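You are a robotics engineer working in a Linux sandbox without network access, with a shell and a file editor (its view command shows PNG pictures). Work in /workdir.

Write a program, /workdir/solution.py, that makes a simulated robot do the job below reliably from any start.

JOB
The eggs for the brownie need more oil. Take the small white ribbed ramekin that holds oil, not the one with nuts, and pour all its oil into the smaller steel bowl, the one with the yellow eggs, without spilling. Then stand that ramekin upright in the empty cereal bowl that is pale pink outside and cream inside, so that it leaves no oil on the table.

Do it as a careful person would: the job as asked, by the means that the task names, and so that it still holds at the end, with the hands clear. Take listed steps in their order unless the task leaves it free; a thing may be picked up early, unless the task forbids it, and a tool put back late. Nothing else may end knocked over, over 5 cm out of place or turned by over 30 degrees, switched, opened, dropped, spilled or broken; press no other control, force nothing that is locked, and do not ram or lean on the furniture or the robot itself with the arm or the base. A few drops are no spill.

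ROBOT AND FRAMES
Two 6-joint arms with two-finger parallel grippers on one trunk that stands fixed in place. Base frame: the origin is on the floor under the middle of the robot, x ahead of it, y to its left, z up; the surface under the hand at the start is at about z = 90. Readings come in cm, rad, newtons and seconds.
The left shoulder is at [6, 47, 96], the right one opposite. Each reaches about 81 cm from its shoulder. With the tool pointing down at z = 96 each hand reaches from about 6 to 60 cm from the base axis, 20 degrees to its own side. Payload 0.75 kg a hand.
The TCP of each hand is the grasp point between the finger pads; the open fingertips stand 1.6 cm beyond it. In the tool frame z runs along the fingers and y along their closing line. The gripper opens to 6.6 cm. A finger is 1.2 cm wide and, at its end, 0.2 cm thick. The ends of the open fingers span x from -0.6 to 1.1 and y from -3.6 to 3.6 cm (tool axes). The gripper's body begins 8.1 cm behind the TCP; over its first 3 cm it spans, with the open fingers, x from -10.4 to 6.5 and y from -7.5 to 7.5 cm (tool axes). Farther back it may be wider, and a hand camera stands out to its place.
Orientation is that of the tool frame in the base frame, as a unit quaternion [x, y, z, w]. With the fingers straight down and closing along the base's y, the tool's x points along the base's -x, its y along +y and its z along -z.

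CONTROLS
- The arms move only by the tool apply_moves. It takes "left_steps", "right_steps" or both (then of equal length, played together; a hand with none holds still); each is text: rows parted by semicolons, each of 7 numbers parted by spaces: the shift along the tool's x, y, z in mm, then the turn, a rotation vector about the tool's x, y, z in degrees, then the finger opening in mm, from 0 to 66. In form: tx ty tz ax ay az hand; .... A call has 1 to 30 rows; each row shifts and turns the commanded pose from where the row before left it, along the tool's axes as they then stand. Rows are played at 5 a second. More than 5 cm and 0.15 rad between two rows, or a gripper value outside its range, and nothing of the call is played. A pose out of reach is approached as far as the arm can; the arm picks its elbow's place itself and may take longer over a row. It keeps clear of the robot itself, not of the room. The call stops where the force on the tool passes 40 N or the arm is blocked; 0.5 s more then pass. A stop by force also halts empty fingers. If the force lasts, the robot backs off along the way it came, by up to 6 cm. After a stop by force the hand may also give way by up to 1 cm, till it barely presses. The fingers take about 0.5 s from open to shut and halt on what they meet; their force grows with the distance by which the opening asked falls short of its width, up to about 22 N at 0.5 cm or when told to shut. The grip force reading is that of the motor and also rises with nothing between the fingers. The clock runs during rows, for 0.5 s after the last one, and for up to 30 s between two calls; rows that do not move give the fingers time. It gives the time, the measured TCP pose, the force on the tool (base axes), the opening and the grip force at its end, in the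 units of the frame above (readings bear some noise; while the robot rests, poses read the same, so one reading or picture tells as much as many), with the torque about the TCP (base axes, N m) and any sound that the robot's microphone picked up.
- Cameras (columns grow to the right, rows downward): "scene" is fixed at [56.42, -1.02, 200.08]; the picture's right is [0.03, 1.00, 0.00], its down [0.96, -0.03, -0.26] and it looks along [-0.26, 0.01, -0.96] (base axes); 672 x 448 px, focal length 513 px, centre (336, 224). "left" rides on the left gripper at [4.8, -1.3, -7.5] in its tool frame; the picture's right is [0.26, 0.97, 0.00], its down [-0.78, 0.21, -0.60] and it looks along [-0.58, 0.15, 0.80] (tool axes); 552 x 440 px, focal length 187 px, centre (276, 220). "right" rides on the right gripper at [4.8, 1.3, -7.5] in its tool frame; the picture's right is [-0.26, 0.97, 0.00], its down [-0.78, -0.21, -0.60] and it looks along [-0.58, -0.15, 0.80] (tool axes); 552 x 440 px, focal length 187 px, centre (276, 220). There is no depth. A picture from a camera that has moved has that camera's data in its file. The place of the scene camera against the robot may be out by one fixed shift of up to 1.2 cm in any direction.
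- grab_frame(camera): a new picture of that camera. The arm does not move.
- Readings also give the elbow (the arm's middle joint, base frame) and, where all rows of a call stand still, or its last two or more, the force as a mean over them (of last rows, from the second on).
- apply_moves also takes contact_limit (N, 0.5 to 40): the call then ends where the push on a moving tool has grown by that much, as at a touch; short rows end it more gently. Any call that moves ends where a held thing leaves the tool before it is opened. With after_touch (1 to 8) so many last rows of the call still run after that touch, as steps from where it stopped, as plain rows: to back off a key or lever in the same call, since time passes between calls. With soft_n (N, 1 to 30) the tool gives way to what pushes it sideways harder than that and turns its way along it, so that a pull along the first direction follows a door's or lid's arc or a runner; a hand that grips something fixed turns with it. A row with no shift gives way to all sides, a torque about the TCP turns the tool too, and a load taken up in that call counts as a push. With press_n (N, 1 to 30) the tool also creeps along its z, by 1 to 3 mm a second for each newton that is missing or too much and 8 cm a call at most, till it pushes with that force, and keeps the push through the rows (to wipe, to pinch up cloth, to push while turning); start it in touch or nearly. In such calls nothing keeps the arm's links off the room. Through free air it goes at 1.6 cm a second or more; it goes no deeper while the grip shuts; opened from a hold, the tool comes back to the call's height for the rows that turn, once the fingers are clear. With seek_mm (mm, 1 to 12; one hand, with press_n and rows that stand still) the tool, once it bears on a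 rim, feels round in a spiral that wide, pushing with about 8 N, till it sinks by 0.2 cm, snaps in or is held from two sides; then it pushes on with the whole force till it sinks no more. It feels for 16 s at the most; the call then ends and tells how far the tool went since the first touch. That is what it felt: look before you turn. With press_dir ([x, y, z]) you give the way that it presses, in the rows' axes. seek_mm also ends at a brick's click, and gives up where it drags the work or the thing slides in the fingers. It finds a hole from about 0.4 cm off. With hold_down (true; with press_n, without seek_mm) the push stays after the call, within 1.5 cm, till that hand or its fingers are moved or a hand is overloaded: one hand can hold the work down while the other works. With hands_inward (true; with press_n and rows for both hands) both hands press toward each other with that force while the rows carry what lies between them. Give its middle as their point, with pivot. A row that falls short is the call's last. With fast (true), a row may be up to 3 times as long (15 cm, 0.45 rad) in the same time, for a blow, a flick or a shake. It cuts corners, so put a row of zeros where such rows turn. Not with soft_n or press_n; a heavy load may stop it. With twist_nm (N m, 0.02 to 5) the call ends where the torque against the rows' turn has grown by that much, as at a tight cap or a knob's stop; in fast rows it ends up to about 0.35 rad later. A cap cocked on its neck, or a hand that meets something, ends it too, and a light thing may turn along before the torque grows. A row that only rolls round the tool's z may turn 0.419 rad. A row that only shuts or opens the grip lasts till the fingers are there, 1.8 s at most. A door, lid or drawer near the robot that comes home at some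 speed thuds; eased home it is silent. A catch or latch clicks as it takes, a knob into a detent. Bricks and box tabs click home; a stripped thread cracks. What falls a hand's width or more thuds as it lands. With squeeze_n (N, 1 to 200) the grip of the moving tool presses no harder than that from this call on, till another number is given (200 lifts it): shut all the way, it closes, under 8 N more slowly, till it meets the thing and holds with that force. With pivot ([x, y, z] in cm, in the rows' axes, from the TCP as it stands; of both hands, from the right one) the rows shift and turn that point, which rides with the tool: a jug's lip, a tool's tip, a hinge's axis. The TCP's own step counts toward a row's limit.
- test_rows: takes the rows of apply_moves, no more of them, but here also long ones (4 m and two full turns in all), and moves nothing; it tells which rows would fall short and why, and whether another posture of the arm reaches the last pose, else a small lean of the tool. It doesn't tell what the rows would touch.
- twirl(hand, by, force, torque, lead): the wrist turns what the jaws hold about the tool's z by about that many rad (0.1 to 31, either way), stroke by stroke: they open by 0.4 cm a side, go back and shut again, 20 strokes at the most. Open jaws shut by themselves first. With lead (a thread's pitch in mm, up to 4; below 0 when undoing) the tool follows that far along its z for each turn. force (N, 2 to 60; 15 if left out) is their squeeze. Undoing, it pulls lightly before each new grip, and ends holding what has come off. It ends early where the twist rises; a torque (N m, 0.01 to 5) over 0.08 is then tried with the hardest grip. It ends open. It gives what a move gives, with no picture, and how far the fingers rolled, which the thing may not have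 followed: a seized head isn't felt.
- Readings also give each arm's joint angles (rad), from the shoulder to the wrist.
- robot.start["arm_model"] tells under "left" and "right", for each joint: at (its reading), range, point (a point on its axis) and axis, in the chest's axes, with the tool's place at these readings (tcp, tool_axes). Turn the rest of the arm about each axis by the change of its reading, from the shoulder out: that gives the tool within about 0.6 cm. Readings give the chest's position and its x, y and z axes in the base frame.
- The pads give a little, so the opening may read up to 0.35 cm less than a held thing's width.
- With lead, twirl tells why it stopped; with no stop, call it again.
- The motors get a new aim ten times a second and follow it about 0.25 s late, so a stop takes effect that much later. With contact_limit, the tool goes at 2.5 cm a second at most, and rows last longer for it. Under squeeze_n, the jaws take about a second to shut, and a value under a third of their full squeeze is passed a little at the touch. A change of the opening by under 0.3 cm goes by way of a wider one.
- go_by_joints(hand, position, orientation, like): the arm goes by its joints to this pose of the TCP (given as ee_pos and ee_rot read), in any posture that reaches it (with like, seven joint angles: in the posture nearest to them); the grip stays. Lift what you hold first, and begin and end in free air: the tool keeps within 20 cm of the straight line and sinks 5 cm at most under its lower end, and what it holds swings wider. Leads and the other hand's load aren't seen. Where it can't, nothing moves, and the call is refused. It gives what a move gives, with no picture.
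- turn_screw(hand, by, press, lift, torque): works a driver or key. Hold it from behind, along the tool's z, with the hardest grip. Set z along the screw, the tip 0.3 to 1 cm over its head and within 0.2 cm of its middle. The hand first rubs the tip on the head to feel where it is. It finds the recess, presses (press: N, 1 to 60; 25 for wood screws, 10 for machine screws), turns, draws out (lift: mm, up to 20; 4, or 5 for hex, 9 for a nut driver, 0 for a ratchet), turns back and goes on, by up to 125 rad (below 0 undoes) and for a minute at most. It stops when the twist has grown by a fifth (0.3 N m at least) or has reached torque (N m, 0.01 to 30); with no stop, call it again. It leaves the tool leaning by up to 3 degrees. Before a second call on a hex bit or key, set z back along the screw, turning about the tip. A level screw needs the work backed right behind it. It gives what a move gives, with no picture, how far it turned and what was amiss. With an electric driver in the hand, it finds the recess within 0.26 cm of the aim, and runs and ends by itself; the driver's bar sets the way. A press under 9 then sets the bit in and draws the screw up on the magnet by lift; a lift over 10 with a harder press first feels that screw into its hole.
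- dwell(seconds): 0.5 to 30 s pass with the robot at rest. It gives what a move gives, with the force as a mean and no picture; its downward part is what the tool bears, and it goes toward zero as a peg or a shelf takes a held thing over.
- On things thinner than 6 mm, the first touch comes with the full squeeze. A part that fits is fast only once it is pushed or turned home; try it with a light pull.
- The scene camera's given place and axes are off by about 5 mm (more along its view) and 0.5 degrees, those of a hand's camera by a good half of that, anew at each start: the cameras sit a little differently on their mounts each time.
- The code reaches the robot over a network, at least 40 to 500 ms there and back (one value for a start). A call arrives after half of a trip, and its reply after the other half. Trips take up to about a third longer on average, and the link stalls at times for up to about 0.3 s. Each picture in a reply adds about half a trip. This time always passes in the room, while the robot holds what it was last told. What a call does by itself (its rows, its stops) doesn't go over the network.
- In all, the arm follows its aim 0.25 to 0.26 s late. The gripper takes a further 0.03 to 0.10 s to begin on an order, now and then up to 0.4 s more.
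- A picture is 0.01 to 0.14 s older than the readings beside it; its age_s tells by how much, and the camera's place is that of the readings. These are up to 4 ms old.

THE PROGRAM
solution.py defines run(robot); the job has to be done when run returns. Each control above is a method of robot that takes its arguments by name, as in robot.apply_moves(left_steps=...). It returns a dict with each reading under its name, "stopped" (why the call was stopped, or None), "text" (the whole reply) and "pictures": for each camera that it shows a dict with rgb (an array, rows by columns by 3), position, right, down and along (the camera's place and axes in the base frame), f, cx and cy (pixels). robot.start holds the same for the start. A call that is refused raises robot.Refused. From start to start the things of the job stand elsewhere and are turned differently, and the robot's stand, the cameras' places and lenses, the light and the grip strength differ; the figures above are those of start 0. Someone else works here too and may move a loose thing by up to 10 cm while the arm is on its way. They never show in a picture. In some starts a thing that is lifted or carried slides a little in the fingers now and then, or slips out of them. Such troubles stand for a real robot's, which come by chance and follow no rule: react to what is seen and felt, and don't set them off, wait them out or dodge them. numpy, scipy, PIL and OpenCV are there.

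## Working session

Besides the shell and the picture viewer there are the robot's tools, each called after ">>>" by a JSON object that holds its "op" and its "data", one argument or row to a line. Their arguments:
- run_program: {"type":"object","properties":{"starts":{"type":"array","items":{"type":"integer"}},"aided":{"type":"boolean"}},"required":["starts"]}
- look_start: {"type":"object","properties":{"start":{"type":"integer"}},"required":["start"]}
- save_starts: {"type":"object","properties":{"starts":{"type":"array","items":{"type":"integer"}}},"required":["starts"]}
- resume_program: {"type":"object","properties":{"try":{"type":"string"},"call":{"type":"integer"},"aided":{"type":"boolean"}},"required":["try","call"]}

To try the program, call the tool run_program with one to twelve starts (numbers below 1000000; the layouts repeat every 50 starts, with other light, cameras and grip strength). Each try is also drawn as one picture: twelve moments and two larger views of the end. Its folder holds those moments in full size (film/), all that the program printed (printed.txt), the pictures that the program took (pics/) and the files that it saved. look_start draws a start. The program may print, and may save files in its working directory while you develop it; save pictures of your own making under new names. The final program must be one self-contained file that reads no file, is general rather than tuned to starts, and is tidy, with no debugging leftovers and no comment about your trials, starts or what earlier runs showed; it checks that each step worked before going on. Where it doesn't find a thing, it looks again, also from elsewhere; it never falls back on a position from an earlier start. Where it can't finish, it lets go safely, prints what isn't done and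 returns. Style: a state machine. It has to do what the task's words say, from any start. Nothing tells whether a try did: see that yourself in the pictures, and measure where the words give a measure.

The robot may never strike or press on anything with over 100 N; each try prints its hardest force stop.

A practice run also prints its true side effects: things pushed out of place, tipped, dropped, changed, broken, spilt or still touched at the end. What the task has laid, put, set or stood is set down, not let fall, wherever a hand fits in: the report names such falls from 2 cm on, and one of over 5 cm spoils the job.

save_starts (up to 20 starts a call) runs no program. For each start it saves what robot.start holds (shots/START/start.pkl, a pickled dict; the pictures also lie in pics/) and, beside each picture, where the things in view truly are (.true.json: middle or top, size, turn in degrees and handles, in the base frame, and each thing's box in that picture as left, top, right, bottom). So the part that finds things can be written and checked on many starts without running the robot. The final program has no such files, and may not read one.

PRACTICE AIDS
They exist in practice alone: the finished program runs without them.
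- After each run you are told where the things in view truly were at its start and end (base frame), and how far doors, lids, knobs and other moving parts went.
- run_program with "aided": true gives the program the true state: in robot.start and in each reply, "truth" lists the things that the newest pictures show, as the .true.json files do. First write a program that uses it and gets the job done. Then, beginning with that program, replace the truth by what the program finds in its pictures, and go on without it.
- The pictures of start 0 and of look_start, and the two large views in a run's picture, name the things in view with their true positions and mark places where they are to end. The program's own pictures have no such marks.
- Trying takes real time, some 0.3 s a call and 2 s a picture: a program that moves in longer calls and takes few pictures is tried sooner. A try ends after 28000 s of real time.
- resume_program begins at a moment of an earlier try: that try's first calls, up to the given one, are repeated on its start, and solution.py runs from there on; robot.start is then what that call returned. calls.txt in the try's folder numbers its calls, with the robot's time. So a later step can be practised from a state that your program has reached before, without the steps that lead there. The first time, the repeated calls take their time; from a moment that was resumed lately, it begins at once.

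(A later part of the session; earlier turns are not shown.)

>>> {"op": "run_program", "data": {
  "starts": [84,131]
}}

```text
start 84: the program ran to its end; ended at 110 s after 45 calls; force stops 0; side effects: none; picture: runs/029_start84/film.png
truly, at the start (base frame, cm): oil dish middle [32.2, -4.0, 92.3], turned 90.0 degrees; small mixing bowl middle [48.2, 3.9, 95.0], turned 90.0 degrees; pink bowl top [39.9, -17.9, 90.7], turned 98.0 degrees; cereal bowl middle [39.9, -17.9, 93.1], turned 98.0 degrees; lid middle [34.0, 75.0, 102.0], turned 75.0 degrees; hazelnut dish middle [42.0, 64.5, 92.3], turned 90.0 degrees; cake tin middle [41.5, -38.5, 93.7], turned 90.0 degrees; fork middle [57.3, 34.4, 98.0], turned -111.0 degrees; cocoa tin middle [34.0, 75.0, 96.3], turned 75.0 degrees; large mixing bowl middle [52.2, 28.4, 96.1], turned 90.0 degrees; small hanging ring middle [40.3, 10.1, 96.5], turned to 90.0 degrees (shut 8.0, open 100.0); fork middle [51.7, 2.1, 95.6], turned 170.0 degrees; lid middle [35.0, 87.0, 106.7], turned 90.0 degrees
truly, at the end (base frame, cm): oil dish middle [39.8, -17.7, 94.1], turned 69.0 degrees; small mixing bowl middle [48.2, 3.9, 95.0], turned 90.0 degrees; pink bowl top [39.7, -17.7, 90.7], turned 97.0 degrees; silicone spatula middle [41.5, -54.5, 90.6], turned -178.0 degrees; cake tin middle [41.5, -38.5, 93.7], turned 90.0 degrees; lid middle [34.0, 75.0, 102.0], turned 75.0 degrees; whisk middle [42.5, -64.0, 92.7], turned 168.0 degrees; hazelnut dish middle [42.0, 64.5, 92.3], turned 90.0 degrees; fork middle [57.3, 34.3, 98.0], turned -110.0 degrees; cocoa tin middle [34.0, 75.0, 96.3], turned 75.0 degrees; large mixing bowl middle [52.2, 28.4, 96.1], turned 90.0 degrees; cereal bowl middle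 [39.7, -17.7, 93.1], turned 97.0 degrees; wooden spoon middle [59.5, -59.5, 90.8], turned 93.0 degrees; lid middle [35.0, 87.0, 106.7], turned 90.0 degrees; small hanging ring middle [40.3, 10.1, 96.5], turned to 90.0 degrees (shut 8.0, open 100.0)
truly, parts that move: small hanging ring turns from 8 (shut) to 100 (open) degrees: 90 at the start, 90 to 90 on the way, 90 at the end; large hanging ring turns from 8 (shut) to 100 (open) degrees: 33 at the start, 33 to 34.5 on the way, 34.5 at the end

start 131: the program ran to its end; ended at 106 s after 45 calls; force stops 0; side effects: none; picture: runs/029_start131/film.png
truly, at the start (base frame, cm): oil dish middle [35.1, -0.7, 92.3], turned -97.0 degrees; small mixing bowl middle [53.2, 3.9, 95.0], turned 90.0 degrees; pink bowl top [58.4, -17.1, 90.7], turned 86.0 degrees; silicone spatula middle [46.5, -54.5, 90.6], turned -178.0 degrees; cake tin middle [46.5, -38.5, 93.7], turned 90.0 degrees; lid middle [39.0, 75.0, 102.0], turned 75.0 degrees; hazelnut dish middle [47.0, 64.5, 92.3], turned 90.0 degrees; cocoa tin middle [39.0, 75.0, 96.3], turned 75.0 degrees; whisk middle [47.5, -64.0, 92.7], turned 168.0 degrees; large mixing bowl middle [57.2, 28.4, 96.1], turned 90.0 degrees; fork middle [62.3, 34.4, 98.0], turned -111.0 degrees; lid middle [40.0, 87.0, 106.7], turned 90.0 degrees; wooden spoon middle [64.5, -59.5, 90.8], turned 93.0 degrees; small hanging ring middle [45.3, 10.1, 96.5], turned to 90.0 degrees (shut 8.0, open 100.0)
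truly, at the end (base frame, cm): oil dish middle [58.0, -17.0, 94.1], turned -126.0 degrees; small mixing bowl middle [53.2, 3.9, 95.0], turned 90.0 degrees; pink bowl top [58.1, -17.0, 90.7], turned 83.0 degrees; silicone spatula middle [46.5, -54.5, 90.6], turned -178.0 degrees; cake tin middle [46.5, -38.5, 93.7], turned 90.0 degrees; lid middle [39.0, 75.0, 102.0], turned 75.0 degrees; hazelnut dish middle [47.0, 64.5, 92.3], turned 90.0 degrees; cocoa tin middle [39.0, 75.0, 96.3], turned 75.0 degrees; whisk middle [47.5, -64.0, 92.7], turned 168.0 degrees; large mixing bowl middle [57.2, 28.4, 96.1], turned 90.0 degrees; fork middle [62.3, 34.3, 98.0], turned -110.0 degrees; lid middle [40.0, 87.0, 106.7], turned 90.0 degrees; small hanging ring middle [45.3, 10.1, 96.5], turned to 90.0 degrees (shut 8.0, open 100.0)
truly, parts that move: small hanging ring turns from 8 (shut) to 100 (open) degrees: 90 at the start, 90 to 90 on the way, 90 at the end; large hanging ring turns from 8 (shut) to 100 (open) degrees: 33 at the start, 33 to 34.5 on the way, 34.5 at the end
```

```bash
cd /workdir && wc solution.py && md5sum solution.py && cat solution.py | head -c 29000
```

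```text
 1030  5580 48533 solution.py
c1647cb8ee1e432db368d5c023dd5edc  solution.py
"""Pour the ramekin of oil into the egg bowl, then stand the ramekin in the cereal bowl.

The ramekin is wider than the gripper opens, so the right hand pinches its wall, with the
fingers leaning away from the shoulder for reach. The scene camera finds the vessels; the hand
camera then measures them against the fingers. Lengths are in cm, in the base frame. A vessel's
frame has its origin in the middle of the rim and its z along the vessel's axis.
"""
from collections import namedtuple
from contextlib import suppress
from itertools import takewhile

import cv2
import numpy as np
from scipy.spatial.transform import Rotation

UP = np.array([0.0, 0.0, 1.0])
FINGERS_DOWN = np.diag([-1.0, 1.0, -1.0])
TABLE_Z = 90.0


class Setback(Exception):
    """A step did not work out."""


# ---------------------------------------------------------------- geometry

def unit(v):
    return v / np.maximum(np.linalg.norm(v, axis=-1, keepdims=True), 1e-9)


def turn(axis, degrees):
    return Rotation.from_rotvec(np.radians(degrees) * np.asarray(axis, float)).as_matrix()


def heading(degrees):
    return np.array([np.cos(np.radians(degrees)), np.sin(np.radians(degrees)), 0.0])


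def azimuth(v):
    return np.degrees(np.arctan2(v[1], v[0]))


def angle_between(a, b):
    return float(np.degrees(np.arccos(np.clip(a @ b, -1.0, 1.0))))


def flat_distance(a, b):
    return np.linalg.norm((a - b)[..., :2], axis=-1)


class Pose(namedtuple("Pose", "p R")):
    @property
    def axis(self):
        return self.R[:, 2]

    def __matmul__(self, other):
        return Pose(self.p + self.R @ other.p, self.R @ other.R)

    def inverse(self):
        return Pose(-self.R.T @ self.p, self.R.T)

    def place(self, points):
        return self.p + points @ self.R.T

    def shifted(self, by):
        return Pose(self.p + by, self.R)

    def step_to(self, other):
        """Shift and rotation vector, in this pose's axes, that lead to the other pose."""
        step = self.inverse() @ other
        return step.p, Rotation.from_matrix(step.R).as_rotvec()

    def toward(self, other, share):
        shift, spin = self.step_to(other)
        return self @ Pose(share * shift, Rotation.from_rotvec(share * spin).as_matrix())


def leaning(axis):
    return turn(unit(np.cross(UP, axis)), angle_between(UP, axis))


def standing(centre, bearing, axis=UP):
    """The frame of a vessel with this axis, turned so that its x points along the bearing."""
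    return Pose(centre, leaning(axis) @ turn(UP, bearing))


class Picture(namedtuple("Picture", "rgb camera f cx cy blocked", defaults=[None])):
    def behind(self, points):
        """The same picture, less the part that a thing with these corners blocks."""
        blocked = np.zeros(self.rgb.shape[:2], np.uint8)
        cv2.fillConvexPoly(blocked, cv2.convexHull(self.project(points).T.astype(np.int32)), 1)
        return self._replace(blocked=cv2.dilate(blocked, np.ones((9, 9))))

    def shows(self, points):
        clear = np.ones(self.rgb.shape[:2], np.uint8) if self.blocked is None else 1 - self.blocked
        return sample(clear, *self.project(points[None]))[0] > 0

    def project(self, points):
        """Pixel of each point; points behind the camera land far outside the picture."""
        right, down, depth = np.moveaxis(self.camera.inverse().place(points), -1, 0)
        scale = self.f / np.maximum(depth, 0.5)
        return np.where(depth > 0.5, [self.cx + scale * right, self.cy + scale * down], -1e3)


def sample(image, u, v, border=cv2.BORDER_CONSTANT):
    return cv2.remap(image, u.astype(np.float32), v.astype(np.float32), cv2.INTER_LINEAR,
                     borderMode=border)


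# ---------------------------------------------------------------- finding vessels from above

# A vessel: its rim's height and radius, the radii of the edges at that rim, how clearly these
# must show, and the kind of colour that must fill some share of its mouth. The empty ramekin is
# looked for at the height that it has in the cereal bowl.
Vessel = namedtuple("Vessel", "height radius edges clarity colour share")
VESSELS = {
    "full ramekin": Vessel(4.6, 4.5, (3.85, 4.45), 0.62, "olive", 0.3),
    "empty ramekin": Vessel(6.3, 4.5, (3.85, 4.45), 0.62, "pale", 0.8),
    "egg bowl": Vessel(9.6, 11.0, (9.9, 10.9), 0.5, "yellow", 0.12),
    "cereal bowl": Vessel(6.1, 6.75, (6.7,), 0.4, "cream", 0.6),
    "large bowl": Vessel(11.9, 14.0, (13.0, 14.0), 0.3, "brown", 0.4),
    "cake tin": Vessel(7.5, 10.5, (10.0, 10.4), 0.52, "dark", 0.8),
}


def contrast_channels(rgb):
    """Brightness, redness and yellowness, on a scale that the exposure does not change."""
    rgb = np.log(rgb.astype(np.float32) + 25.0)
    grey = rgb.mean(axis=2)
    return np.dstack([grey, 1.2 * (rgb[..., 0] - rgb[..., 1]), 1.5 * (grey - rgb[..., 2])])


def edge_field(rgb):
    """The edge direction at each pixel as a doubled angle; faint and strong edges count alike."""
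    smooth = cv2.GaussianBlur(contrast_channels(rgb), (0, 0), 0.8) / 32.0
    du, dv = cv2.Scharr(smooth, -1, 1, 0), cv2.Scharr(smooth, -1, 0, 1)
    uu, vv, uv = (product.sum(axis=2) for product in (du * du, dv * dv, du * dv))
    return np.array([uu - vv, 2 * uv]) / (uu + vv + 0.012 ** 2)


def ring_kernels(radii):
    half = int(max(radii)) + 4
    v, u = np.mgrid[-half:half + 1, -half:half + 1]
    distance, angle = np.hypot(u, v), np.arctan2(v, u)
    ring = sum(np.exp(-0.5 * ((distance - radius) / 0.6) ** 2) for radius in radii)
    return np.array([np.cos(2 * angle), np.sin(2 * angle)]) * ring / ring.sum()


def rim_candidates(picture, vessel, last_seen=None, count=6, cell=0.2):
    """The places where the picture best shows a level circle like this vessel's rim.

    Lower edges of a vessel can show as clearly as its rim, so the place last seen is favoured.
    """
    x, y = np.mgrid[10.0:90.0:cell, -65.0:65.0:cell]
    grid = np.dstack([x, y, np.full_like(x, TABLE_Z + vessel.height)])
    pixels = picture.project(grid)
    field = edge_field(sample(picture.rgb, *pixels, cv2.BORDER_REPLICATE))
    field *= sample(np.ones(picture.rgb.shape[:2], np.float32), *pixels)
    clarity = sum(cv2.filter2D(part, -1, kernel, borderType=cv2.BORDER_CONSTANT)
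                  for part, kernel in zip(field, ring_kernels(np.array(vessel.edges) / cell)))
    if last_seen is not None:
        clarity[flat_distance(grid, last_seen) < 0.7] *= 1.2
    for _ in range(count):
        row, column = np.unravel_index(np.argmax(clarity), clarity.shape)
        yield grid[row, column], float(clarity[row, column])
        cv2.circle(clarity, (int(column), int(row)), int(0.7 * vessel.radius / cell), -1.0, -1)


def table_colour(picture):
    """The colour of the bare white table, which tells the camera's brightness and cast."""
    x, y = np.mgrid[32.0:75.0, -50.0:50.0]
    pixels = picture.project(np.dstack([x, y, np.full_like(x, TABLE_Z)]))
    colours = sample(picture.rgb, *pixels).reshape(-1, 3).astype(float)
    colours = colours[colours.min(axis=1) > 0.75 * colours.max(axis=1)]
    if len(colours) < 20:
        return np.full(3, 190.0)
    light = colours.sum(axis=1)
    return np.median(colours[light >= 0.8 * np.percentile(light, 90)], axis=0)


def mouth_colours(picture, pose, radius):
    """The share of a vessel's mouth that shows each kind of colour."""
    r, a = np.meshgrid(0.8 * radius * np.sqrt(np.linspace(0.02, 1, 14)), np.linspace(0, 6.13, 40))
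    pixels = picture.project(pose.place(np.dstack([r * np.cos(a), r * np.sin(a), 0 * r])))
    colours = sample(picture.rgb, *pixels).reshape(-1, 3) / table_colour(picture)
    red, green, blue = colours[colours.sum(axis=1) > 0].T
    kinds = {
        "olive": (blue < 0.86 * green) & (blue > 0.4 * green) & (abs(red - green) < 0.13 * green),
        "yellow": (blue < 0.45 * green) & (red > 0.98 * green) & (red < 1.55 * green),
        "brown": (red > 1.2 * green) & (blue > 0.5 * green),
        "cream": (green > 0.62) & (blue > 0.8 * green) & (blue < 0.99 * red),
        "pale": (green > 0.5) & (blue > 0.88 * green) & (red < 1.12 * green),
        "dark": (green < 0.55) & (blue > 0.88 * green) & (red < 1.12 * green),
    }
    return {kind: mask.sum() / max(len(mask), 1) for kind, mask in kinds.items()}


def find(picture, name, last_seen=None):
    """The middle of the vessel's rim, or None. Where it was last seen, part of the rim will do."""
    vessel = VESSELS[name]
    for centre, clarity in rim_candidates(picture, vessel, last_seen):
        if last_seen is not None and flat_distance(centre, last_seen) < 0.7 and clarity > 0.3:
            return centre
        if clarity > vessel.clarity:
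            colours = mouth_colours(picture, standing(centre, 0.0), vessel.radius)
            if colours[vessel.colour] > vessel.share:
                return centre
    return None


# ---------------------------------------------------------------- measuring with the hand camera

# The shade of an edge tells how its inner side differs from its outer side.
LESS_RED, LIGHTER, ANY, DARKER = -2, -1, 0, 1
SHADES, DIRECTIONS = 5, 12


class Arc(namedtuple("Arc", "radius height rounding span shade count")):
    """A level edge of a vessel. Its span counts in degrees either way from the point nearest the
    eye; a rounded edge shows that much toward the middle."""

    def points(self, eye):
        half = np.linspace(*self.span, 2 * self.count + 1)[1::2]
        for angle in azimuth(eye) + np.r_[-half, half]:
            point, along = self.radius * heading(angle) + self.height * UP, heading(angle + 90)
            yield point + self.rounding * unit(np.cross(eye - point, along)), along, self.shade


class Wall(namedtuple("Wall", "radius top bottom count")):
    """The two upright edges that a round wall shows to the eye."""

    def points(self, eye):
        aside = np.degrees(np.arccos(min(self.radius / np.hypot(*eye[:2]), 1.0)))
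        for angle in (azimuth(eye) - aside, azimuth(eye) + aside):
            for height in np.linspace(self.top, self.bottom, self.count):
                yield self.radius * heading(angle) + height * UP, UP, ANY


class FingerEdge(namedtuple("FingerEdge", "begin end")):
    """A straight edge of the open finger on the tool's +y side, and its twin on the other."""

    def points(self, eye):
        ends = np.array(self)
        for begin, end in (ends, ends[::-1] * [1, -1, 1]):
            for point in np.linspace(begin, end, 12)[1:-1]:
                yield point, unit(end - begin), DARKER


NEAR_LIP = Arc(4.22, -0.28, 0.28, (0, 50), DARKER, 16)
FAR_LIP = Arc(4.15, -0.05, 0.10, (60, 180), DARKER, 10)
OUTER_LIP = Arc(4.28, -0.17, -0.17, (62, 180), ANY, 16)
COLLAR = Arc(4.41, -0.91, 0.0, (0, 45), ANY, 10)
FOOT = Arc(4.32, -4.56, 0.0, (0, 55), LIGHTER, 14)
OIL = Arc(4.01, -3.23, 0.0, (100, 180), DARKER, 12)
RAMEKIN_WALLS = (Wall(4.47, -0.3, -0.75, 6), Wall(4.33, -1.4, -4.2, 10))
PINK_LIP = Arc(6.55, -0.06, 0.0, (0, 70), LESS_RED, 28)
CREAM_LIP = Arc(6.55, -0.15, -0.15, (70, 150), ANY, 12)
FLOOR = Arc(3.07, -5.32, 0.0, (0, 180), ANY, 14)
OUTLINES = {
    "full ramekin": (NEAR_LIP, FAR_LIP, OUTER_LIP, COLLAR, *RAMEKIN_WALLS, FOOT, OIL),
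    "empty ramekin": (NEAR_LIP, FAR_LIP, OUTER_LIP, COLLAR, *RAMEKIN_WALLS, FOOT),
    "held ramekin": (NEAR_LIP, OUTER_LIP._replace(span=(58, 130)), COLLAR, *RAMEKIN_WALLS,
                     FOOT._replace(span=(0, 62), shade=ANY, count=20)),
    "cereal bowl": (PINK_LIP, CREAM_LIP, FLOOR),
    "fingers": (FingerEdge((1.51, 4.91, -1.64), (0.91, 3.30, 1.60)),
                FingerEdge((0.91, 3.30, 1.60), (-0.11, 3.30, 1.60)),
                FingerEdge((-0.11, 3.30, 1.60), (-2.38, 3.93, -4.73)),
                FingerEdge((1.17, 3.96, -4.45), (1.86, 4.04, -5.18)),
                FingerEdge((1.88, 4.13, -5.52), (1.03, 4.10, -5.54)),
                FingerEdge((-1.86, 4.08, -6.02), (-1.86, 4.08, -6.47))),
}
Sighting = namedtuple("Sighting", "pose score")
# How far off a guess tends to be: cm along, then degrees about, the x, y and z of the thing.
ROUGH = np.array([1.2, 1.2, 1.2, 5.0, 5.0, 0.01])
CLOSE = np.array([0.55, 0.55, 0.55, 4.0, 4.0, 0.01])
IN_FINGERS = np.array([0.3, 0.25, 0.7, 3.0, 7.0, 0.01])
ON_MOUNT = np.full(6, 0.45)


def edge_maps(rgb, softness):
    """Maps of the sharp edges, one for each direction and shade, stacked top to bottom."""
    channels = contrast_channels(rgb)
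    v, u = np.mgrid[-6:7, -6:7]
    maps = []
    for angle in np.arange(DIRECTIONS) * np.pi / DIRECTIONS:
        along, across = u * np.cos(angle) + v * np.sin(angle), v * np.cos(angle) - u * np.sin(angle)
        slope = across * np.exp(-0.5 * ((across / 0.9) ** 2 + (along / 2.5) ** 2))
        flanks = np.exp(-0.5 * ((np.abs(across) - 3.0) ** 2 + along ** 2))
        rise = cv2.filter2D(channels, -1, slope / np.sum(slope * across))
        lighter, redder, edge = rise[..., 0], rise[..., 1], np.linalg.norm(rise, axis=2)
        edge -= 0.8 * cv2.filter2D(edge, -1, flanks / flanks.sum())
        maps += [redder, edge * (lighter < 0), edge, edge * (lighter > 0), -redder]
    maps = np.maximum(np.vstack(maps), 0.0)
    return maps / (maps + softness)


class Template:
    """An outline laid into a picture at some pose, to be tried at small changes of that pose."""

    def __init__(self, picture, outline, pose):
        self.picture, self.pose = picture, pose
        eye = pose.inverse().place(picture.camera.p)
        marks = [mark for edge in outline for mark in edge.points(eye)]
        self.points, along, shades = (np.array(column) for column in zip(*marks))
        here, ahead = (picture.project(pose.place(self.points + by * along)) for by in (0.0, 0.05))
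        sector = np.round(azimuth(ahead - here) * DIRECTIONS / 180)
        reverse, direction = np.divmod(sector, DIRECTIONS)
        self.layers = SHADES * direction + SHADES // 2 + np.where(reverse % 2, -shades, shades)
        shown = picture.shows(pose.place(self.points))
        self.weights = shown / max(shown.sum(), 0.5 * len(shown))

    def scores(self, maps, changes):
        """How well the picture bears out each change (a shift in cm and a turn in degrees)."""
        points = self.points @ turn(changes[:, 3:], 1.0).transpose(0, 2, 1) + changes[:, None, :3]
        u, v = self.picture.project(self.pose.place(points))
        rows = len(self.picture.rgb)
        return (sample(maps, u, v + self.layers * rows) * (v > 0) * (v < rows - 1)) @ self.weights

    def changed(self, change):
        return self.pose @ Pose(change[:3], turn(change[3:], 1.0))


def fit(picture, outline, pose, spread, softness):
    """The pose near this one at which the outline best matches the picture's edges."""
    sharp = edge_maps(picture.rgb, softness)
    coarse, medium, fine = (cv2.GaussianBlur(cv2.dilate(sharp, np.ones((size, size))), (0, 0), blur)
                            for size, blur in ((5, 2.5), (3, 1.4), (1, 1.0)))
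    random = np.random.default_rng(0)
    template = Template(picture, outline, pose)

    def best_of(changes, maps, count):
        rating = template.scores(maps, changes) - 0.001 * np.sum((changes / spread) ** 2, axis=1)
        return changes[np.argsort(-rating)[:count]]

    def climb(maps, change, scatter, rounds=8):
        cover = np.diag(np.minimum(scatter * np.repeat([1, 8], 3), spread) ** 2)
        for _ in range(rounds):
            best = best_of(random.multivariate_normal(change, cover, 160), maps, 16)
            cover = 0.2 * cover + 0.8 * (best - change).T @ (best - change) / len(best)
            change = best.mean(axis=0)
        return change

    seeds = best_of(random.normal(size=(12000, 6)) * spread, coarse, 12)
    peaks = np.array([climb(fine, climb(medium, seed, 0.3), 0.12) for seed in seeds])
    template = Template(picture, outline, template.changed(best_of(peaks, fine, 1)[0]))
    change = climb(fine, np.zeros(6), 0.1, rounds=12)
    return Sighting(template.changed(change), float(template.scores(sharp, change[None])[0]))


def measure(picture, name, pose, spread, least_score=0.4):
    """A vessel's pose, from a guess that is off by about that spread."""
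    best = Sighting(None, least_score)
    for wider in (1.0, 1.5, 2.2):
        seen = fit(picture, OUTLINES[name], pose, wider * spread, softness=0.01)
        shift, spin = pose.step_to(seen.pose)
        change = np.r_[shift, np.degrees(spin[:2]), 0.0]
        if seen.score > best.score and np.all(np.abs(change) < 4 * spread):
            best = seen
        if best.score > 0.55:
            break
    if best.pose is None:
        raise Setback(f"the hand camera does not show the {name} where it should be")
    return best.pose


class Eyes:
    """Takes pictures, and finds from the open fingers how the hand camera sits on its mount."""

    def __init__(self, robot, arm):
        self.robot, self.arm = robot, arm
        self.mount = None

    def grab(self, camera):
        frame = self.robot.grab_frame(camera=camera)["pictures"][camera]
        axes = np.array([frame["right"], frame["down"], frame["along"]]).T
        pose = Pose(np.array(frame["position"]), Rotation.from_matrix(axes).as_matrix())
        return Picture(frame["rgb"], pose, frame["f"], frame["cx"], frame["cy"])

    def scene(self):
        return self.grab("scene")

    def hand(self):
        picture, tool = self.grab(self.arm.side), self.arm.pose
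        if self.mount is None:
            fingers = fit(picture, OUTLINES["fingers"], tool, ON_MOUNT, softness=0.04)
            if fingers.score < 0.5:
                raise Setback("the hand camera does not show the open fingers")
            self.mount = picture.camera.inverse() @ tool @ fingers.pose.inverse() @ picture.camera
        return picture._replace(camera=picture.camera @ self.mount)


# ---------------------------------------------------------------- moving an arm

class Arm:
    """Follows tool paths, leading each soft joint by as much as friction holds it back.

    With the arm nearly straight, shoulder and elbow are never driven opposite ways, as the
    friction of both would then add up and read as a collision.
    """

    SHOULDER, ELBOW, WRIST = 1, 2, 4
    STRAIGHT_ELBOW, BENT_ELBOW = 0.75, 0.95
    # The lead (rad) that each joint needs to turn backward and forward, and what a load adds.
    LEADS = np.array([[-0.003, -0.034, -0.009, -0.005, -0.011, -0.004],
                      [0.003, 0.0, 0.009, 0.005, 0.0, 0.004]])
    LOAD = np.array([[0.0, -0.016, -0.006, 0.0, -0.003, 0.0],
                     [0.0, -0.004, -0.002, 0.0, -0.003, 0.0]])

    def __init__(self, robot, side):
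        self.robot, self.side = robot, side
        model = robot.start["arm_model"][side]
        chest = np.array(robot.start["chest position"])
        self.used = [i for i, axis in enumerate(model["axis"]) if any(axis)]
        self.zero = np.array(model["at"])[self.used]
        self.pivots = np.array(model["point"])[self.used] + chest
        self.axes = unit(np.array(model["axis"])[self.used])
        self.tool = Pose(np.array(model["tcp"]) + chest,
                         Rotation.from_matrix(np.array(model["tool_axes"]).T).as_matrix())
        self.shoulder, elbow, wrist = self.pivots[[self.SHOULDER, self.ELBOW, self.WRIST]]
        self.hand_length = np.linalg.norm(self.tool.p - wrist)
        self.span = np.linalg.norm(elbow - self.shoulder) + np.linalg.norm(wrist - elbow)
        self.easy_stretch = self.span - 3.0
        self.leads, self.loaded = self.LEADS.copy(), False
        self.read(robot.start)
        self.command = self.pose
        self.opening = min(self.width, 6.6)

    def read(self, reply):
        self.pose = Pose(np.array(reply[f"{self.side}_ee_pos"]),
                         Rotation.from_quat(reply[f"{self.side}_ee_rot"]).as_matrix())
        self.joints = np.array(reply[f"{self.side}_joint angles"])[self.used]
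        self.width = reply[f"{self.side}_gripper_width"]

    def forward(self, joints):
        """The tool's pose and its Jacobian, with turns weighted by the hand's length."""
        link, axes, pivots = Pose(np.zeros(3), np.eye(3)), [], []
        turns = Rotation.from_rotvec(self.axes * (joints - self.zero)[:, None]).as_matrix()
        for R, axis, pivot in zip(turns, self.axes, self.pivots):
            axes.append(link.R @ axis)
            pivots.append(link.p + link.R @ pivot)
            link = link @ Pose(pivot - R @ pivot, R)
        tool, axes = link @ self.tool, np.array(axes)
        return tool, np.hstack([np.cross(axes, tool.p - pivots), self.hand_length * axes]).T

    def solve(self, pose, joints):
        for _ in range(40):
            tool, jacobian = self.forward(joints)
            error = np.r_[pose.p - tool.p, self.hand_length * tool.R @ tool.step_to(pose)[1]]
            if np.linalg.norm(error) < 0.002:
                break
            step = np.linalg.solve(jacobian.T @ jacobian + 0.3 * np.eye(6), jacobian.T @ error)
            joints = joints + step * min(1.0, 0.2 / np.abs(step).max())
        if np.linalg.norm(error) > 0.1:
            raise Setback("a pose is out of reach")
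        return joints

    def wrist_offset(self, pose):
        return pose.p - self.hand_length * pose.axis - self.shoulder

    def stretch(self, pose):
        return np.linalg.norm(self.wrist_offset(pose))

    def wrist_bend(self, pose):
        """The angle between the forearm and the fingers."""
        offset, stretch = self.wrist_offset(pose), self.stretch(pose)
        droop = np.degrees(np.arccos(min(stretch / self.span, 1.0)))
        return angle_between(turn(unit(np.cross(UP, offset)), droop) @ unit(offset), pose.axis)

    def at_stretch(self, pose, stretch):
        """The pose slid level toward or from the shoulder till the wrist is that far from it."""
        offset = self.wrist_offset(pose)
        level = offset * [1, 1, 0]
        return pose.shifted(unit(level) * np.sqrt(stretch ** 2 - offset[2] ** 2) - level)

    def raised(self, pose, z):
        """The pose lifted to at least that height, and drawn in where that would strain the arm."""
        high = pose.shifted(max(z - pose.p[2], 0.0) * UP)
        limit = max(self.stretch(pose), self.span - 4.0)
        return self.at_stretch(high, min(self.stretch(high), limit))

    def leaned(self, pose):
        """The pose leaned about the fingers' closing line, as far as it takes to reach it well."""
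        poses = [Pose(pose.p, pose.R @ turn([0, 1, 0], -lean)) for lean in np.arange(0, 20, 0.25)]
        return min(poses, key=lambda leaned: max(self.stretch(leaned), self.easy_stretch))

    def bearing(self, point):
        return azimuth(point - self.shoulder)

    def play(self, aims):
        """Send one row for each aim of the tool."""
        rows, command = [], self.command
        for aim in aims:
            shift, spin = command.step_to(aim)
            share = 1.0 / max(1.0, np.linalg.norm(shift) / 4.9, np.linalg.norm(spin) / 0.147)
            row = (*10 * share * shift, *np.degrees(share * spin), 10 * self.opening)
            rows.append(" ".join(f"{value:.3f}" for value in row))
            command = command.toward(aim, share)
        reply = self.robot.apply_moves(**{f"{self.side}_steps": "; ".join(rows)})
        self.command = command
        self.read(reply)
        if reply["stopped"] or "out of reach" in reply["text"]:
            self.command = self.pose
            raise Setback(reply["stopped"] or "a move fell short")
        self.check_load()

    def wait(self, seconds):
        self.read(self.robot.dwell(seconds=seconds))
        self.check_load()

    def pinches(self):
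        return 0.15 < self.width < 1.5

    def check_load(self):
        if self.loaded and not self.pinches():
            raise Setback("the fingers have lost what they held")

    def move(self, *poses, speed=12.0, spin=30.0, learn=True):
        """Pass through the poses at up to that many cm and degrees a second, easing in and out."""
        path, times, last = [self.joints], [0.0], self.pose
        for pose in poses:
            length, angle = (np.linalg.norm(part) for part in last.step_to(pose))
            count = int(max(length / 1.5, angle / 0.08)) + 1
            seconds = max(length / speed, np.degrees(angle) / spin, 1e-3)
            for i in range(1, count + 1):
                path.append(self.solve(last.toward(pose, i / count), path[-1]))
                times.append(times[-1] + seconds / count)
            last = pose
        path = np.array(path)
        bounds = np.linspace(0, times[-1], int(times[-1] / 4.8) + 2)
        for begin, end in zip(bounds, bounds[1:]):
            count = int(np.ceil(5 * (end - begin))) + 3
            pace = np.minimum(np.minimum(np.arange(1, count + 1), np.arange(count, 0, -1)), 4)
            moments = begin + (end - begin) * np.r_[0, np.cumsum(pace)] / pace.sum()
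            piece = np.array([np.interp(moments, times, joint) for joint in path.T]).T
            self.track(piece, learn and end == bounds[-1])

    def track(self, path, learn):
        """Follow a path of joint angles, and learn the leads from where the joints come to rest."""
        steps = np.diff(path, axis=0)
        ways = np.sign(steps) * (np.abs(steps) > 0.03 * np.abs(steps).max(axis=1, keepdims=True))
        straight = np.ix_(path[1:, self.ELBOW] < self.STRAIGHT_ELBOW, [self.SHOULDER, self.ELBOW])
        ways[straight] = np.sign(steps[straight].sum(axis=1, keepdims=True))
        leads = self.leads + self.loaded * self.LOAD
        aims = path[1:] + leads.mean(axis=0) + ways * np.diff(leads, axis=0) / 2
        self.play([self.forward(joints)[0] for joints in (*aims, aims[-1])])
        if not learn or self.joints[self.ELBOW] < self.STRAIGHT_ELBOW:
            return
        for row, way in enumerate((-1, 1)):
            excess = np.clip(aims[-1] - self.joints - leads[row], -0.02, 0.02)
            turned = np.all(ways[-3:] == way, axis=0) & (way * (self.joints - path[0]) > 0.006)
            self.leads[row] += 0.7 * excess * (turned | (way * excess > 0))

    def miss(self, pose):
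        return np.linalg.norm(self.pose.p - pose.p)

    def settle(self, pose, tolerance):
        """Go to the pose, and make up for what the readings show to be left."""
        for _ in range(3):
            self.move(pose, speed=4.0)
            if self.miss(pose) < tolerance:
                return

    def folding(self, pose, least_bend):
        """The legs of a way up out of a low, stretched pose: shoulder first, elbow second."""
        joints = self.solve(pose, self.joints)
        if joints[self.ELBOW] > least_bend or pose.p[2] > self.shoulder[2] + 20.0:
            return
        missing = self.BENT_ELBOW - joints[self.ELBOW]
        for shoulder, elbow in ((-0.55, -0.18), (0.0, 1.18)):
            sweep = joints + np.outer(np.linspace(0, missing, 13), [0, shoulder, elbow, 0, 0, 0])
            yield [Pose(tool.p + self.hand_length * (pose.axis - tool.axis), pose.R)
                   for tool, _ in map(self.forward, sweep)]
            joints = sweep[-1]

    def bend(self):
        for leg in self.folding(self.pose, self.BENT_ELBOW - 0.04):
            self.move(*leg[1:], speed=8.0)

    def reach(self, goal, z, speed):
        """Go to the goal at that height at least, and unfold the arm toward it if it lies far."""
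        legs = [leg[::-1] for leg in self.folding(goal, self.STRAIGHT_ELBOW)][::-1]
        entry = legs[0][0] if legs else goal
        self.move(self.raised(entry, z), entry, speed=speed)
        for leg in legs:
            self.move(*leg[1:], speed=speed)

    def grip(self, opening, steps=1):
        """Set the opening. Only the width at the end counts, not what is brushed on the way."""
        for width in np.linspace(self.opening, opening, steps + 1)[1:]:
            self.opening = width
            with suppress(Setback):
                self.play([self.command] * 2)

    def park(self):
        """Go to this arm's own side, high over the table and out of the scene camera's way."""
        home = Pose(self.shoulder + [24.0, 0.0, 22.0], FINGERS_DOWN)
        if self.miss(home) > 6.0:
            self.move(home, speed=15.0, learn=False)


# ---------------------------------------------------------------- the job

RAMEKIN = VESSELS["full ramekin"]
# The tool in the ramekin's frame while it pinches the wall, from the steepest to the flattest way.
PINCHES = [Pose(np.array([0.3, 4.15, -0.7]), turn([0, 1, 0], -lean) @ FINGERS_DOWN)
           for lean in range(35, 51, 2)]
# The parts of the hand that hang lowest, in the tool frame: fingertips, knuckles and camera.
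LOW_PARTS = np.array([[x, side * y, z] for side in (-1, 1)
                      for x, y, z in ((0.5, 1.6, 1.6), (2.5, 6.5, -5.5), (7.0, 3.5, -8.0))])
# The end of the fingers' rail that swings lowest in a pour.
RAIL_END = np.array([[x, -7.5, z] for x in (-2.0, 2.0) for z in (-8.0, -10.0)])
RAMEKIN_BODY = np.array([RAMEKIN.radius * heading(angle) - depth * UP
                         for angle in range(0, 360, 15) for depth in (0.0, RAMEKIN.height)])
WIDE_OP
```

```bash
cd /workdir && cat solution.py | tail -c +29001 | head -c 29500
```

```text
EN = 6.6
TRAVEL_Z = TABLE_Z + 17.0
MAX_SETBACKS = 10
MAX_SEATINGS = 4


class Pour:
    """The tool's path for a pour, along which the wrist stays bent and keeps its distance."""

    TILTS = (0.0, 20.0, 40.0, 60.0, 80.0, 100.0, 122.0)
    FIRST_FLOW = 40.0
    YAWS = range(15, -50, -1)
    # At each tilt: the spout's height over the bowl's rim, how far short of the bowl's middle
    # it is, and its bearing on the ramekin's rim.
    HEIGHTS = (8.5, 7.5, 5.8, 4.5, 4.0, 4.0, 4.5)
    SHORT_BY = (3.0, 3.0, 3.0, 1.5, 1.0, 1.0, 1.0)
    SPOUTS = (-147.0, -147.0, -147.0, -126.0, -106.0, -90.0, -75.0)

    def __init__(self, arm, bowl, hold, in_place=False):
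        """In place, the arm keeps the stretch that it has."""
        self.arm, self.bowl, self.hold = arm, bowl, hold
        needs = [arm.stretch(self.ideal(self.FIRST_FLOW, yaw)) for yaw in self.YAWS]
        # The spout may fall a little short before the arm is stretched any further.
        wanted = min(np.clip(arm.span - 3.5, min(needs), needs[0]), arm.span - 2.5)
        self.stretch = min(max(wanted, min(needs) - 1.0), arm.span - 0.8)
        if in_place:
            self.stretch = arm.stretch(arm.pose) - self.give(arm.pose)
        self.shortfall = min(needs) - (arm.span - 0.8)
        self.yaws = [self.best_yaw(max(tilt, self.FIRST_FLOW)) for tilt in self.TILTS]
        spouts = np.array([(self.at(tilt) @ hold.inverse()).place(RAMEKIN.radius * self.spout(tilt))
                           for tilt in self.TILTS if tilt >= self.FIRST_FLOW])
        self.reaches = flat_distance(spouts, bowl).max() < 0.7 * VESSELS["egg bowl"].radius

    def spout(self, tilt):
        """Where on the rim the oil runs out; farther to the side if the fingers lie flat."""
        flatness = max(angle_between(self.hold.axis, -UP) - 36.0, 0.0)
        aside = 2.5 * flatness * np.interp(tilt, (self.FIRST_FLOW, 80.0), (1.0, 0.0))
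        return heading(np.interp(tilt, self.TILTS, self.SPOUTS) + aside)

    def ideal(self, tilt, yaw):
        """The tool's pose at that tilt, if the arm reached everywhere."""
        height = np.interp(tilt, self.TILTS, self.HEIGHTS)
        short_by = np.interp(tilt, self.TILTS, self.SHORT_BY)
        bearing, spout = self.arm.bearing(self.bowl), self.spout(tilt)
        R = turn(UP, bearing + yaw) @ turn(np.cross(UP, spout), tilt)
        place = standing(self.bowl, bearing).place([-short_by, 1.0, height])
        tool = Pose(place - RAMEKIN.radius * R @ spout, R) @ self.hold
        return tool.shifted(max(self.bowl[2] + 3.0 - tool.place(RAIL_END)[:, 2].min(), 0.0) * UP)

    def best_yaw(self, tilt):
        """The first yaw that reaches, or else the one that does best with the wrist still bent."""
        def bent(yaw):
            return self.arm.wrist_bend(self.within_reach(self.ideal(tilt, yaw))) > 32.0

        return min(takewhile(bent, self.YAWS), default=self.YAWS[0],
                   key=lambda yaw: max(self.arm.stretch(self.ideal(tilt, yaw)), self.stretch))

    def give(self, pose):
        """A little stretch that grows with height, so that the elbow goes the shoulder's way."""
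        return 0.03 * (self.arm.wrist_offset(pose)[2] - 28.0)

    def within_reach(self, pose):
        return self.arm.at_stretch(pose, self.stretch + self.give(pose))

    def at(self, tilt):
        return self.within_reach(self.ideal(tilt, np.interp(tilt, self.TILTS, self.yaws)))

    def between(self, begin, end):
        tilts = np.linspace(begin, end, int(abs(end - begin) / 4) + 2)
        return [self.at(tilt) for tilt in tilts[1:]]


class Job:
    """A state machine: each state does one step, checks it, and returns the next state."""

    def __init__(self, robot):
        self.robot = robot
        self.arm, self.idle_arm = Arm(robot, "right"), Arm(robot, "left")
        self.eyes = Eyes(robot, self.arm)
        self.places = {}            # where each vessel was last seen from above
        self.offset = np.zeros(3)   # from such a place to where the arm's readings have it
        self.up = UP                # the vertical, as the hand camera last showed it
        self.stand = None           # where the ramekin stands, or last stood
        self.pinch = None           # the tool in the ramekin's frame, as it is to take hold
        self.hold = None            # the tool in the ramekin's frame, while it is held
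        self.seat = None            # where the ramekin is to stand in the cereal bowl
        self.oily = False           # oil has run over its lip, so it would mark the table
        self.emptied = False        # it has been held mouth down over the eggs
        self.drained = False        # no oil showed in it then
        self.seated = False         # it was seen upright in the cereal bowl
        self.setbacks = self.seatings = 0

    def run(self):
        state = self.survey
        while state:
            try:
                state = state()
            except (Setback, self.robot.Refused) as trouble:
                print(f"{state.__name__}: {trouble}")
                self.setbacks += 1
                state = self.recover if self.setbacks < MAX_SETBACKS + 4 else None
        if not self.drained:
            print("Not done: the oil has not all been poured into the egg bowl.")
        if not self.seated:
            print("Not done: the ramekin was not seen standing upright in the cereal bowl.")

    # ------------------------------------------------------------ states

    def survey(self):
        """Find the vessels with the scene camera or, failing that, with the hand camera."""
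        self.idle_arm.park()
        self.withdraw()
        self.arm.grip(WIDE_OPEN)
        needed = {self.ramekin_name} | (set() if self.emptied else {"egg bowl", "cereal bowl"})
        others = {name for name in VESSELS if "ramekin" not in name}
        found = set()
        for picture in self.overviews():
            found |= {name for name in (needed | others) - found if self.spot(name, picture)}
            if needed <= found:
                return self.approach
        raise Setback(f"no camera shows the {' or the '.join(sorted(needed - found))}")

    def approach(self):
        """Come down over the ramekin in two stages, measuring it at each."""
        self.pinch = self.best_pinch()
        centre = self.places[self.ramekin_name]
        ramekin = standing(centre, self.best_bearing(centre), self.up)
        self.travel(self.viewpoint(ramekin, 8.0), speed=12.0)
        ramekin = self.sight_ramekin(ramekin, ROUGH)
        self.arm.settle(self.viewpoint(ramekin, 4.5), 0.5)
        self.stand = self.sight_ramekin(ramekin, CLOSE)
        self.offset = np.clip(self.stand.p - centre, -1.8, 1.8)
        return self.grasp

    def grasp(self):
        """Lower the fingers astride the ramekin's wall, and shut them on it."""
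        pinch = self.stand @ self.pinch
        over = pinch.shifted(3.2 * UP)
        self.arm.grip(1.6 if self.emptied else 3.0)
        self.arm.settle(self.arm.leaned(over), 0.4)
        if flat_distance(self.arm.pose.p, over.p) > 0.7:
            raise Setback("the fingers did not get over the ramekin's wall")
        self.arm.move(pinch.shifted(0.3 * UP), speed=3.0, learn=False)
        if self.arm.miss(pinch) > 1.3:
            raise Setback("the fingers did not get astride the ramekin's wall")
        self.arm.settle(pinch, 0.25)
        self.arm.grip(0.0, steps=3)
        if not self.arm.pinches():
            raise Setback("the fingers did not close on the ramekin's wall")
        self.hold, self.arm.loaded = self.pinch, True
        in_seat = self.seat is not None and flat_distance(self.stand.p, self.seat.p) < 1.2
        return self.straighten if in_seat else self.lift

    def lift(self):
        """Lift the ramekin a little and, if it sits well, on up and in from the table's edge."""
        self.arm.move(self.arm.leaned(self.arm.pose.shifted(2.5 * UP)), speed=3.0)
        self.check_hold(self.eyes.hand(), most_slide=0.25, most_swing=10.0)
        room = min(flat_distance(self.held.p, self.located(name)) - VESSELS[name].radius
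                   for name in self.places if "ramekin" not in name) - RAMEKIN.radius
        self.rise(ahead=np.clip(room - 1.2, 0.0, 2.5))
        return self.aim if self.emptied else self.carry

    def carry(self):
        """Bring the ramekin to the egg bowl, and follow the bowl if it has been moved."""
        plan = self.checked_plan(in_place=False)
        self.travel(plan.at(0.0))
        self.relocate("egg bowl")
        return self.pour if flat_distance(self.located("egg bowl"), plan.bowl) < 1.5 else self.carry

    def pour(self):
        """Tip the ramekin slowly, stopping short of the flow to see how it sits in the fingers."""
        plan = self.plan_pour()
        self.arm.move(plan.at(0.0), *plan.between(0.0, 20.0), speed=6.0, spin=18.0)
        for tilt in (80.0, Pour.TILTS[-1]):
            plan = self.checked_plan()
            self.oily = True
            self.arm.move(*plan.between(self.tilt, tilt), speed=6.0, spin=12.0)
        return self.drain

    def drain(self):
        """Hold the ramekin mouth down till no more oil shows in it."""
        for _ in range(4):
            self.arm.wait(5.0)
            picture = self.eyes.hand()
            self.check_hold(picture)
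            if self.tilt < 105:
                raise Setback("the ramekin is not mouth down")
            self.drained = mouth_colours(picture, self.held, RAMEKIN.radius)["yellow"] < 0.02
            if self.drained:
                break
        self.emptied = True
        return self.level

    def level(self):
        """Turn the ramekin upright again along the way that it was tipped."""
        self.arm.move(*self.plan_pour().between(self.tilt, 0.0), speed=8.0, spin=32.0)
        return self.aim if self.emptied else self.recover

    def aim(self):
        """Hover over the cereal bowl, and measure it and the ramekin in the same pictures."""
        self.spot("cereal bowl", self.eyes.scene())
        centre = self.located("cereal bowl")
        bowl = standing(centre, self.best_bearing(centre), self.up)
        self.travel(self.viewpoint(bowl, 9.0))
        bowl = self.sight_bowl(bowl, ROUGH)
        self.arm.settle(self.viewpoint(bowl, 6.5), 0.4)
        self.seat = self.sight_bowl(bowl, CLOSE).shifted(0.15 * UP)
        return self.set_down

    def set_down(self):
        """Lower the ramekin to the bottom of the cereal bowl, and let go of it there."""
        self.lower_to(self.seat)
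        if self.arm.miss(self.seat @ self.hold) > 0.8:
            raise Setback("the ramekin did not get down to its seat")
        self.stand = self.held
        self.let_go()
        self.seatings += 1
        return self.verify

    def verify(self):
        """See that the ramekin stands upright at the bottom of the bowl, or else take it anew."""
        self.stand = self.sight(self.eyes.hand(), "empty ramekin", self.stand, CLOSE)
        self.seated = (angle_between(self.stand.axis, self.up) < 8.0
                       and self.stand.p[2] < self.seat.p[2] + 1.0)
        if self.seated or self.seatings >= MAX_SEATINGS:
            return self.withdraw
        self.places["empty ramekin"] = self.stand.p - self.offset
        self.pinch = self.best_pinch()
        return self.grasp

    def straighten(self):
        """Raise a ramekin that stood askew till the hand camera sees it, to set it down anew."""
        self.seat = self.seat.shifted((self.stand.p - self.seat.p) * [1, 1, 0])
        self.arm.move(self.arm.leaned(self.seat.shifted(4.0 * UP) @ self.hold), speed=3.0)
        self.check_hold(self.eyes.hand())
        return self.set_down

    def recover(self):
        """Take the job up from what the hand now holds, or wind it down after many setbacks."""
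        spent = self.setbacks >= MAX_SETBACKS
        holding = self.hold is not None and self.arm.pinches()
        if not holding or self.arm.miss(self.stand @ self.hold) < 1.3:
            self.let_go()
            finished = spent or self.seated or self.seatings >= MAX_SEATINGS
            return self.withdraw if finished else self.survey
        if self.oily and self.tilt > 30:
            return self.level
        if spent or not self.oily:
            return self.put_back
        if not self.emptied:
            return self.carry
        self.relocate("cereal bowl")
        return self.aim

    def put_back(self):
        """Stand the ramekin where it was picked up, to take it anew or to give up."""
        if flat_distance(self.held.p, self.stand.p) > 2.0:
            self.travel(self.viewpoint(self.stand, 7.0))
        self.lower_to(self.stand)
        self.let_go()
        return self.recover

    def withdraw(self):
        """Take the empty hand clear of everything; no state follows."""
        self.rise()
        self.arm.park()

    # ------------------------------------------------------------ what the states share

    @property
    def ramekin_name(self):
        return "empty ramekin" if self.emptied else "full ramekin"

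    @property
    def held(self):
        return self.arm.pose @ self.hold.inverse()

    @property
    def tilt(self):
        return angle_between(self.held.axis, UP)

    def located(self, name):
        return self.places[name] + self.offset

    def check_hold(self, picture, most_slide=1.3, most_swing=19.0):
        """See how the ramekin sits in the fingers.

        While it may still be stood on the table, a hold that has slid far is worth taking anew.
        """
        ramekin = measure(picture, "held ramekin", self.held, IN_FINGERS)
        self.hold = ramekin.inverse() @ self.arm.pose
        slid = (self.hold.p[2] - self.pinch.p[2] > most_slide
                or angle_between(self.hold.axis, self.pinch.axis) > most_swing)
        if slid and not self.oily and self.setbacks < MAX_SETBACKS / 2:
            raise Setback("the ramekin has slid in the fingers")

    def overviews(self):
        yield self.eyes.scene()
        yield self.eyes.scene()
        for bearing in (20.0, 35.0, 50.0, 65.0):
            place = self.arm.shoulder + 48.0 * heading(bearing) + 20.0 * UP
            self.arm.move(Pose(place, turn(UP, bearing) @ turn([0, 1, 0], -20.0) @ FINGERS_DOWN))
            yield self.eyes.hand()

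    def spot(self, name, picture):
        """Note where the picture shows a vessel, and tell whether it does."""
        centre = find(picture, name, self.places.get(name))
        if centre is not None:
            self.places[name] = centre
        return centre is not None

    def relocate(self, name):
        """See where a bowl stands now. If the arm hides it, go aside and look again."""
        if not self.spot(name, self.eyes.scene()):
            aside = np.r_[self.arm.shoulder[:2] + [34.0, 0.0], TRAVEL_Z + 2.0]
            self.travel(standing(aside, 0.0) @ self.hold)
            if not self.spot(name, self.eyes.scene()):
                raise Setback(f"the scene camera does not show the {name}")

    def sight(self, picture, name, vessel, spread, least_score=0.4):
        """Measure where the hand has to go for a vessel.

        The hand is turned a little against its readings. A level vessel then seems to lean, and
        the way to it seems turned by as much.
        """
        def with_way_turned(vessel, R):
            way = (vessel @ (self.hold or self.pinch)).p - self.arm.pose.p
            return vessel.shifted(R @ way - way)

        guess = with_way_turned(vessel, leaning(self.up))
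        seen = measure(picture, name, guess, spread, least_score)
        if name != "empty ramekin":
            self.up = seen.axis
        return with_way_turned(seen, leaning(self.up).T)

    def sight_ramekin(self, ramekin, spread):
        name = self.ramekin_name
        last_seen = self.places[name]
        if self.spot(name, self.eyes.scene()) and flat_distance(self.places[name], last_seen) > 2.0:
            raise Setback("the ramekin has been moved")
        return self.sight(self.eyes.hand(), name, ramekin, spread)

    def sight_bowl(self, bowl, spread):
        picture = self.eyes.hand()
        self.check_hold(picture)
        picture = picture.behind(self.held.place(RAMEKIN_BODY))
        return self.sight(picture, "cereal bowl", bowl, spread, least_score=0.47)

    def best_pinch(self):
        """The steepest pinch, which holds best, that reaches all that is left to do."""
        def strain(pinch, name):
            vessel = standing(self.places[name], self.arm.bearing(self.places[name]) + 15.0)
            return self.arm.stretch(vessel @ pinch) - self.arm.easy_stretch

        def shortfall(pinch):
            pour = 0.0 if self.emptied else Pour(self.arm, self.places["egg bowl"], pinch).shortfall
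            return max(strain(pinch, self.ramekin_name), pour, strain(pinch, "cereal bowl") + 2, 0)

        return min(PINCHES, key=shortfall)

    def best_bearing(self, centre):
        """The bearing from which the hand, at a ramekin there, has room and reaches best."""
        def rating(bearing):
            tool = standing(centre, bearing) @ (self.hold or self.pinch)
            parts = tool.place(LOW_PARTS)
            gaps = [np.maximum(flat_distance(parts, rim) - VESSELS[name].radius, (parts - rim) @ UP)
                    for name, rim in self.places.items()
                    if "ramekin" not in name and flat_distance(centre, rim) > 4.0]
            return np.min(gaps, initial=1.0), -max(self.arm.stretch(tool), self.arm.easy_stretch)

        return max(self.arm.bearing(centre) + np.array([0, -15, 15, -30, 30, -45, 45]), key=rating)

    def viewpoint(self, vessel, height):
        """The tool that high over its place at a vessel, drawn back to see the near rim."""
        hold = self.hold or self.pinch
        back = 3.4 * max(hold.axis[0] - 0.36, 0.0) * (height - 4.5)
        return self.arm.leaned(vessel.shifted(height * UP - back * vessel.R[:, 0]) @ hold)

    def plan_pour(self, in_place=True):
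        return Pour(self.arm, self.located("egg bowl"), self.hold, in_place)

    def checked_plan(self, in_place=True):
        self.check_hold(self.eyes.hand())
        plan = self.plan_pour(in_place)
        if not plan.reaches and self.tilt < Pour.FIRST_FLOW:
            raise Setback("held like this, the ramekin does not reach over the egg bowl")
        return plan

    def rise(self, ahead=0.0):
        pose = self.arm.pose.shifted(ahead * heading(0.0))
        if pose.p[2] < TRAVEL_Z - 2.0:
            self.arm.move(self.arm.raised(pose, TRAVEL_Z), speed=6.0)
        self.arm.bend()

    def travel(self, goal, speed=8.0):
        """Go to the pose at a height where a held ramekin clears everything on the table."""
        self.rise()
        self.arm.reach(goal, TRAVEL_Z, speed)

    def lower_to(self, seat):
        over, near, goal = (self.arm.leaned(seat.shifted(height * UP) @ self.hold)
                            for height in (3.0, 1.2, 0.0))
        self.arm.move(over, speed=4.0)
        self.arm.settle(near, 0.25)
        self.arm.move(goal, speed=2.0, learn=False)

    def let_go(self):
        """Open the fingers only a little, as there may be no more room, and draw them upward."""
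        self.hold, self.arm.loaded = None, False
        if self.arm.opening == 0.0:
            self.arm.grip(min(self.arm.width + 0.5, WIDE_OPEN))
        if self.arm.pose.p[2] < TABLE_Z + 9.0:
            self.arm.move(self.arm.leaned(self.arm.pose.shifted(5.5 * UP)), speed=3.0, learn=False)


def run(robot):
    Job(robot).run()
```

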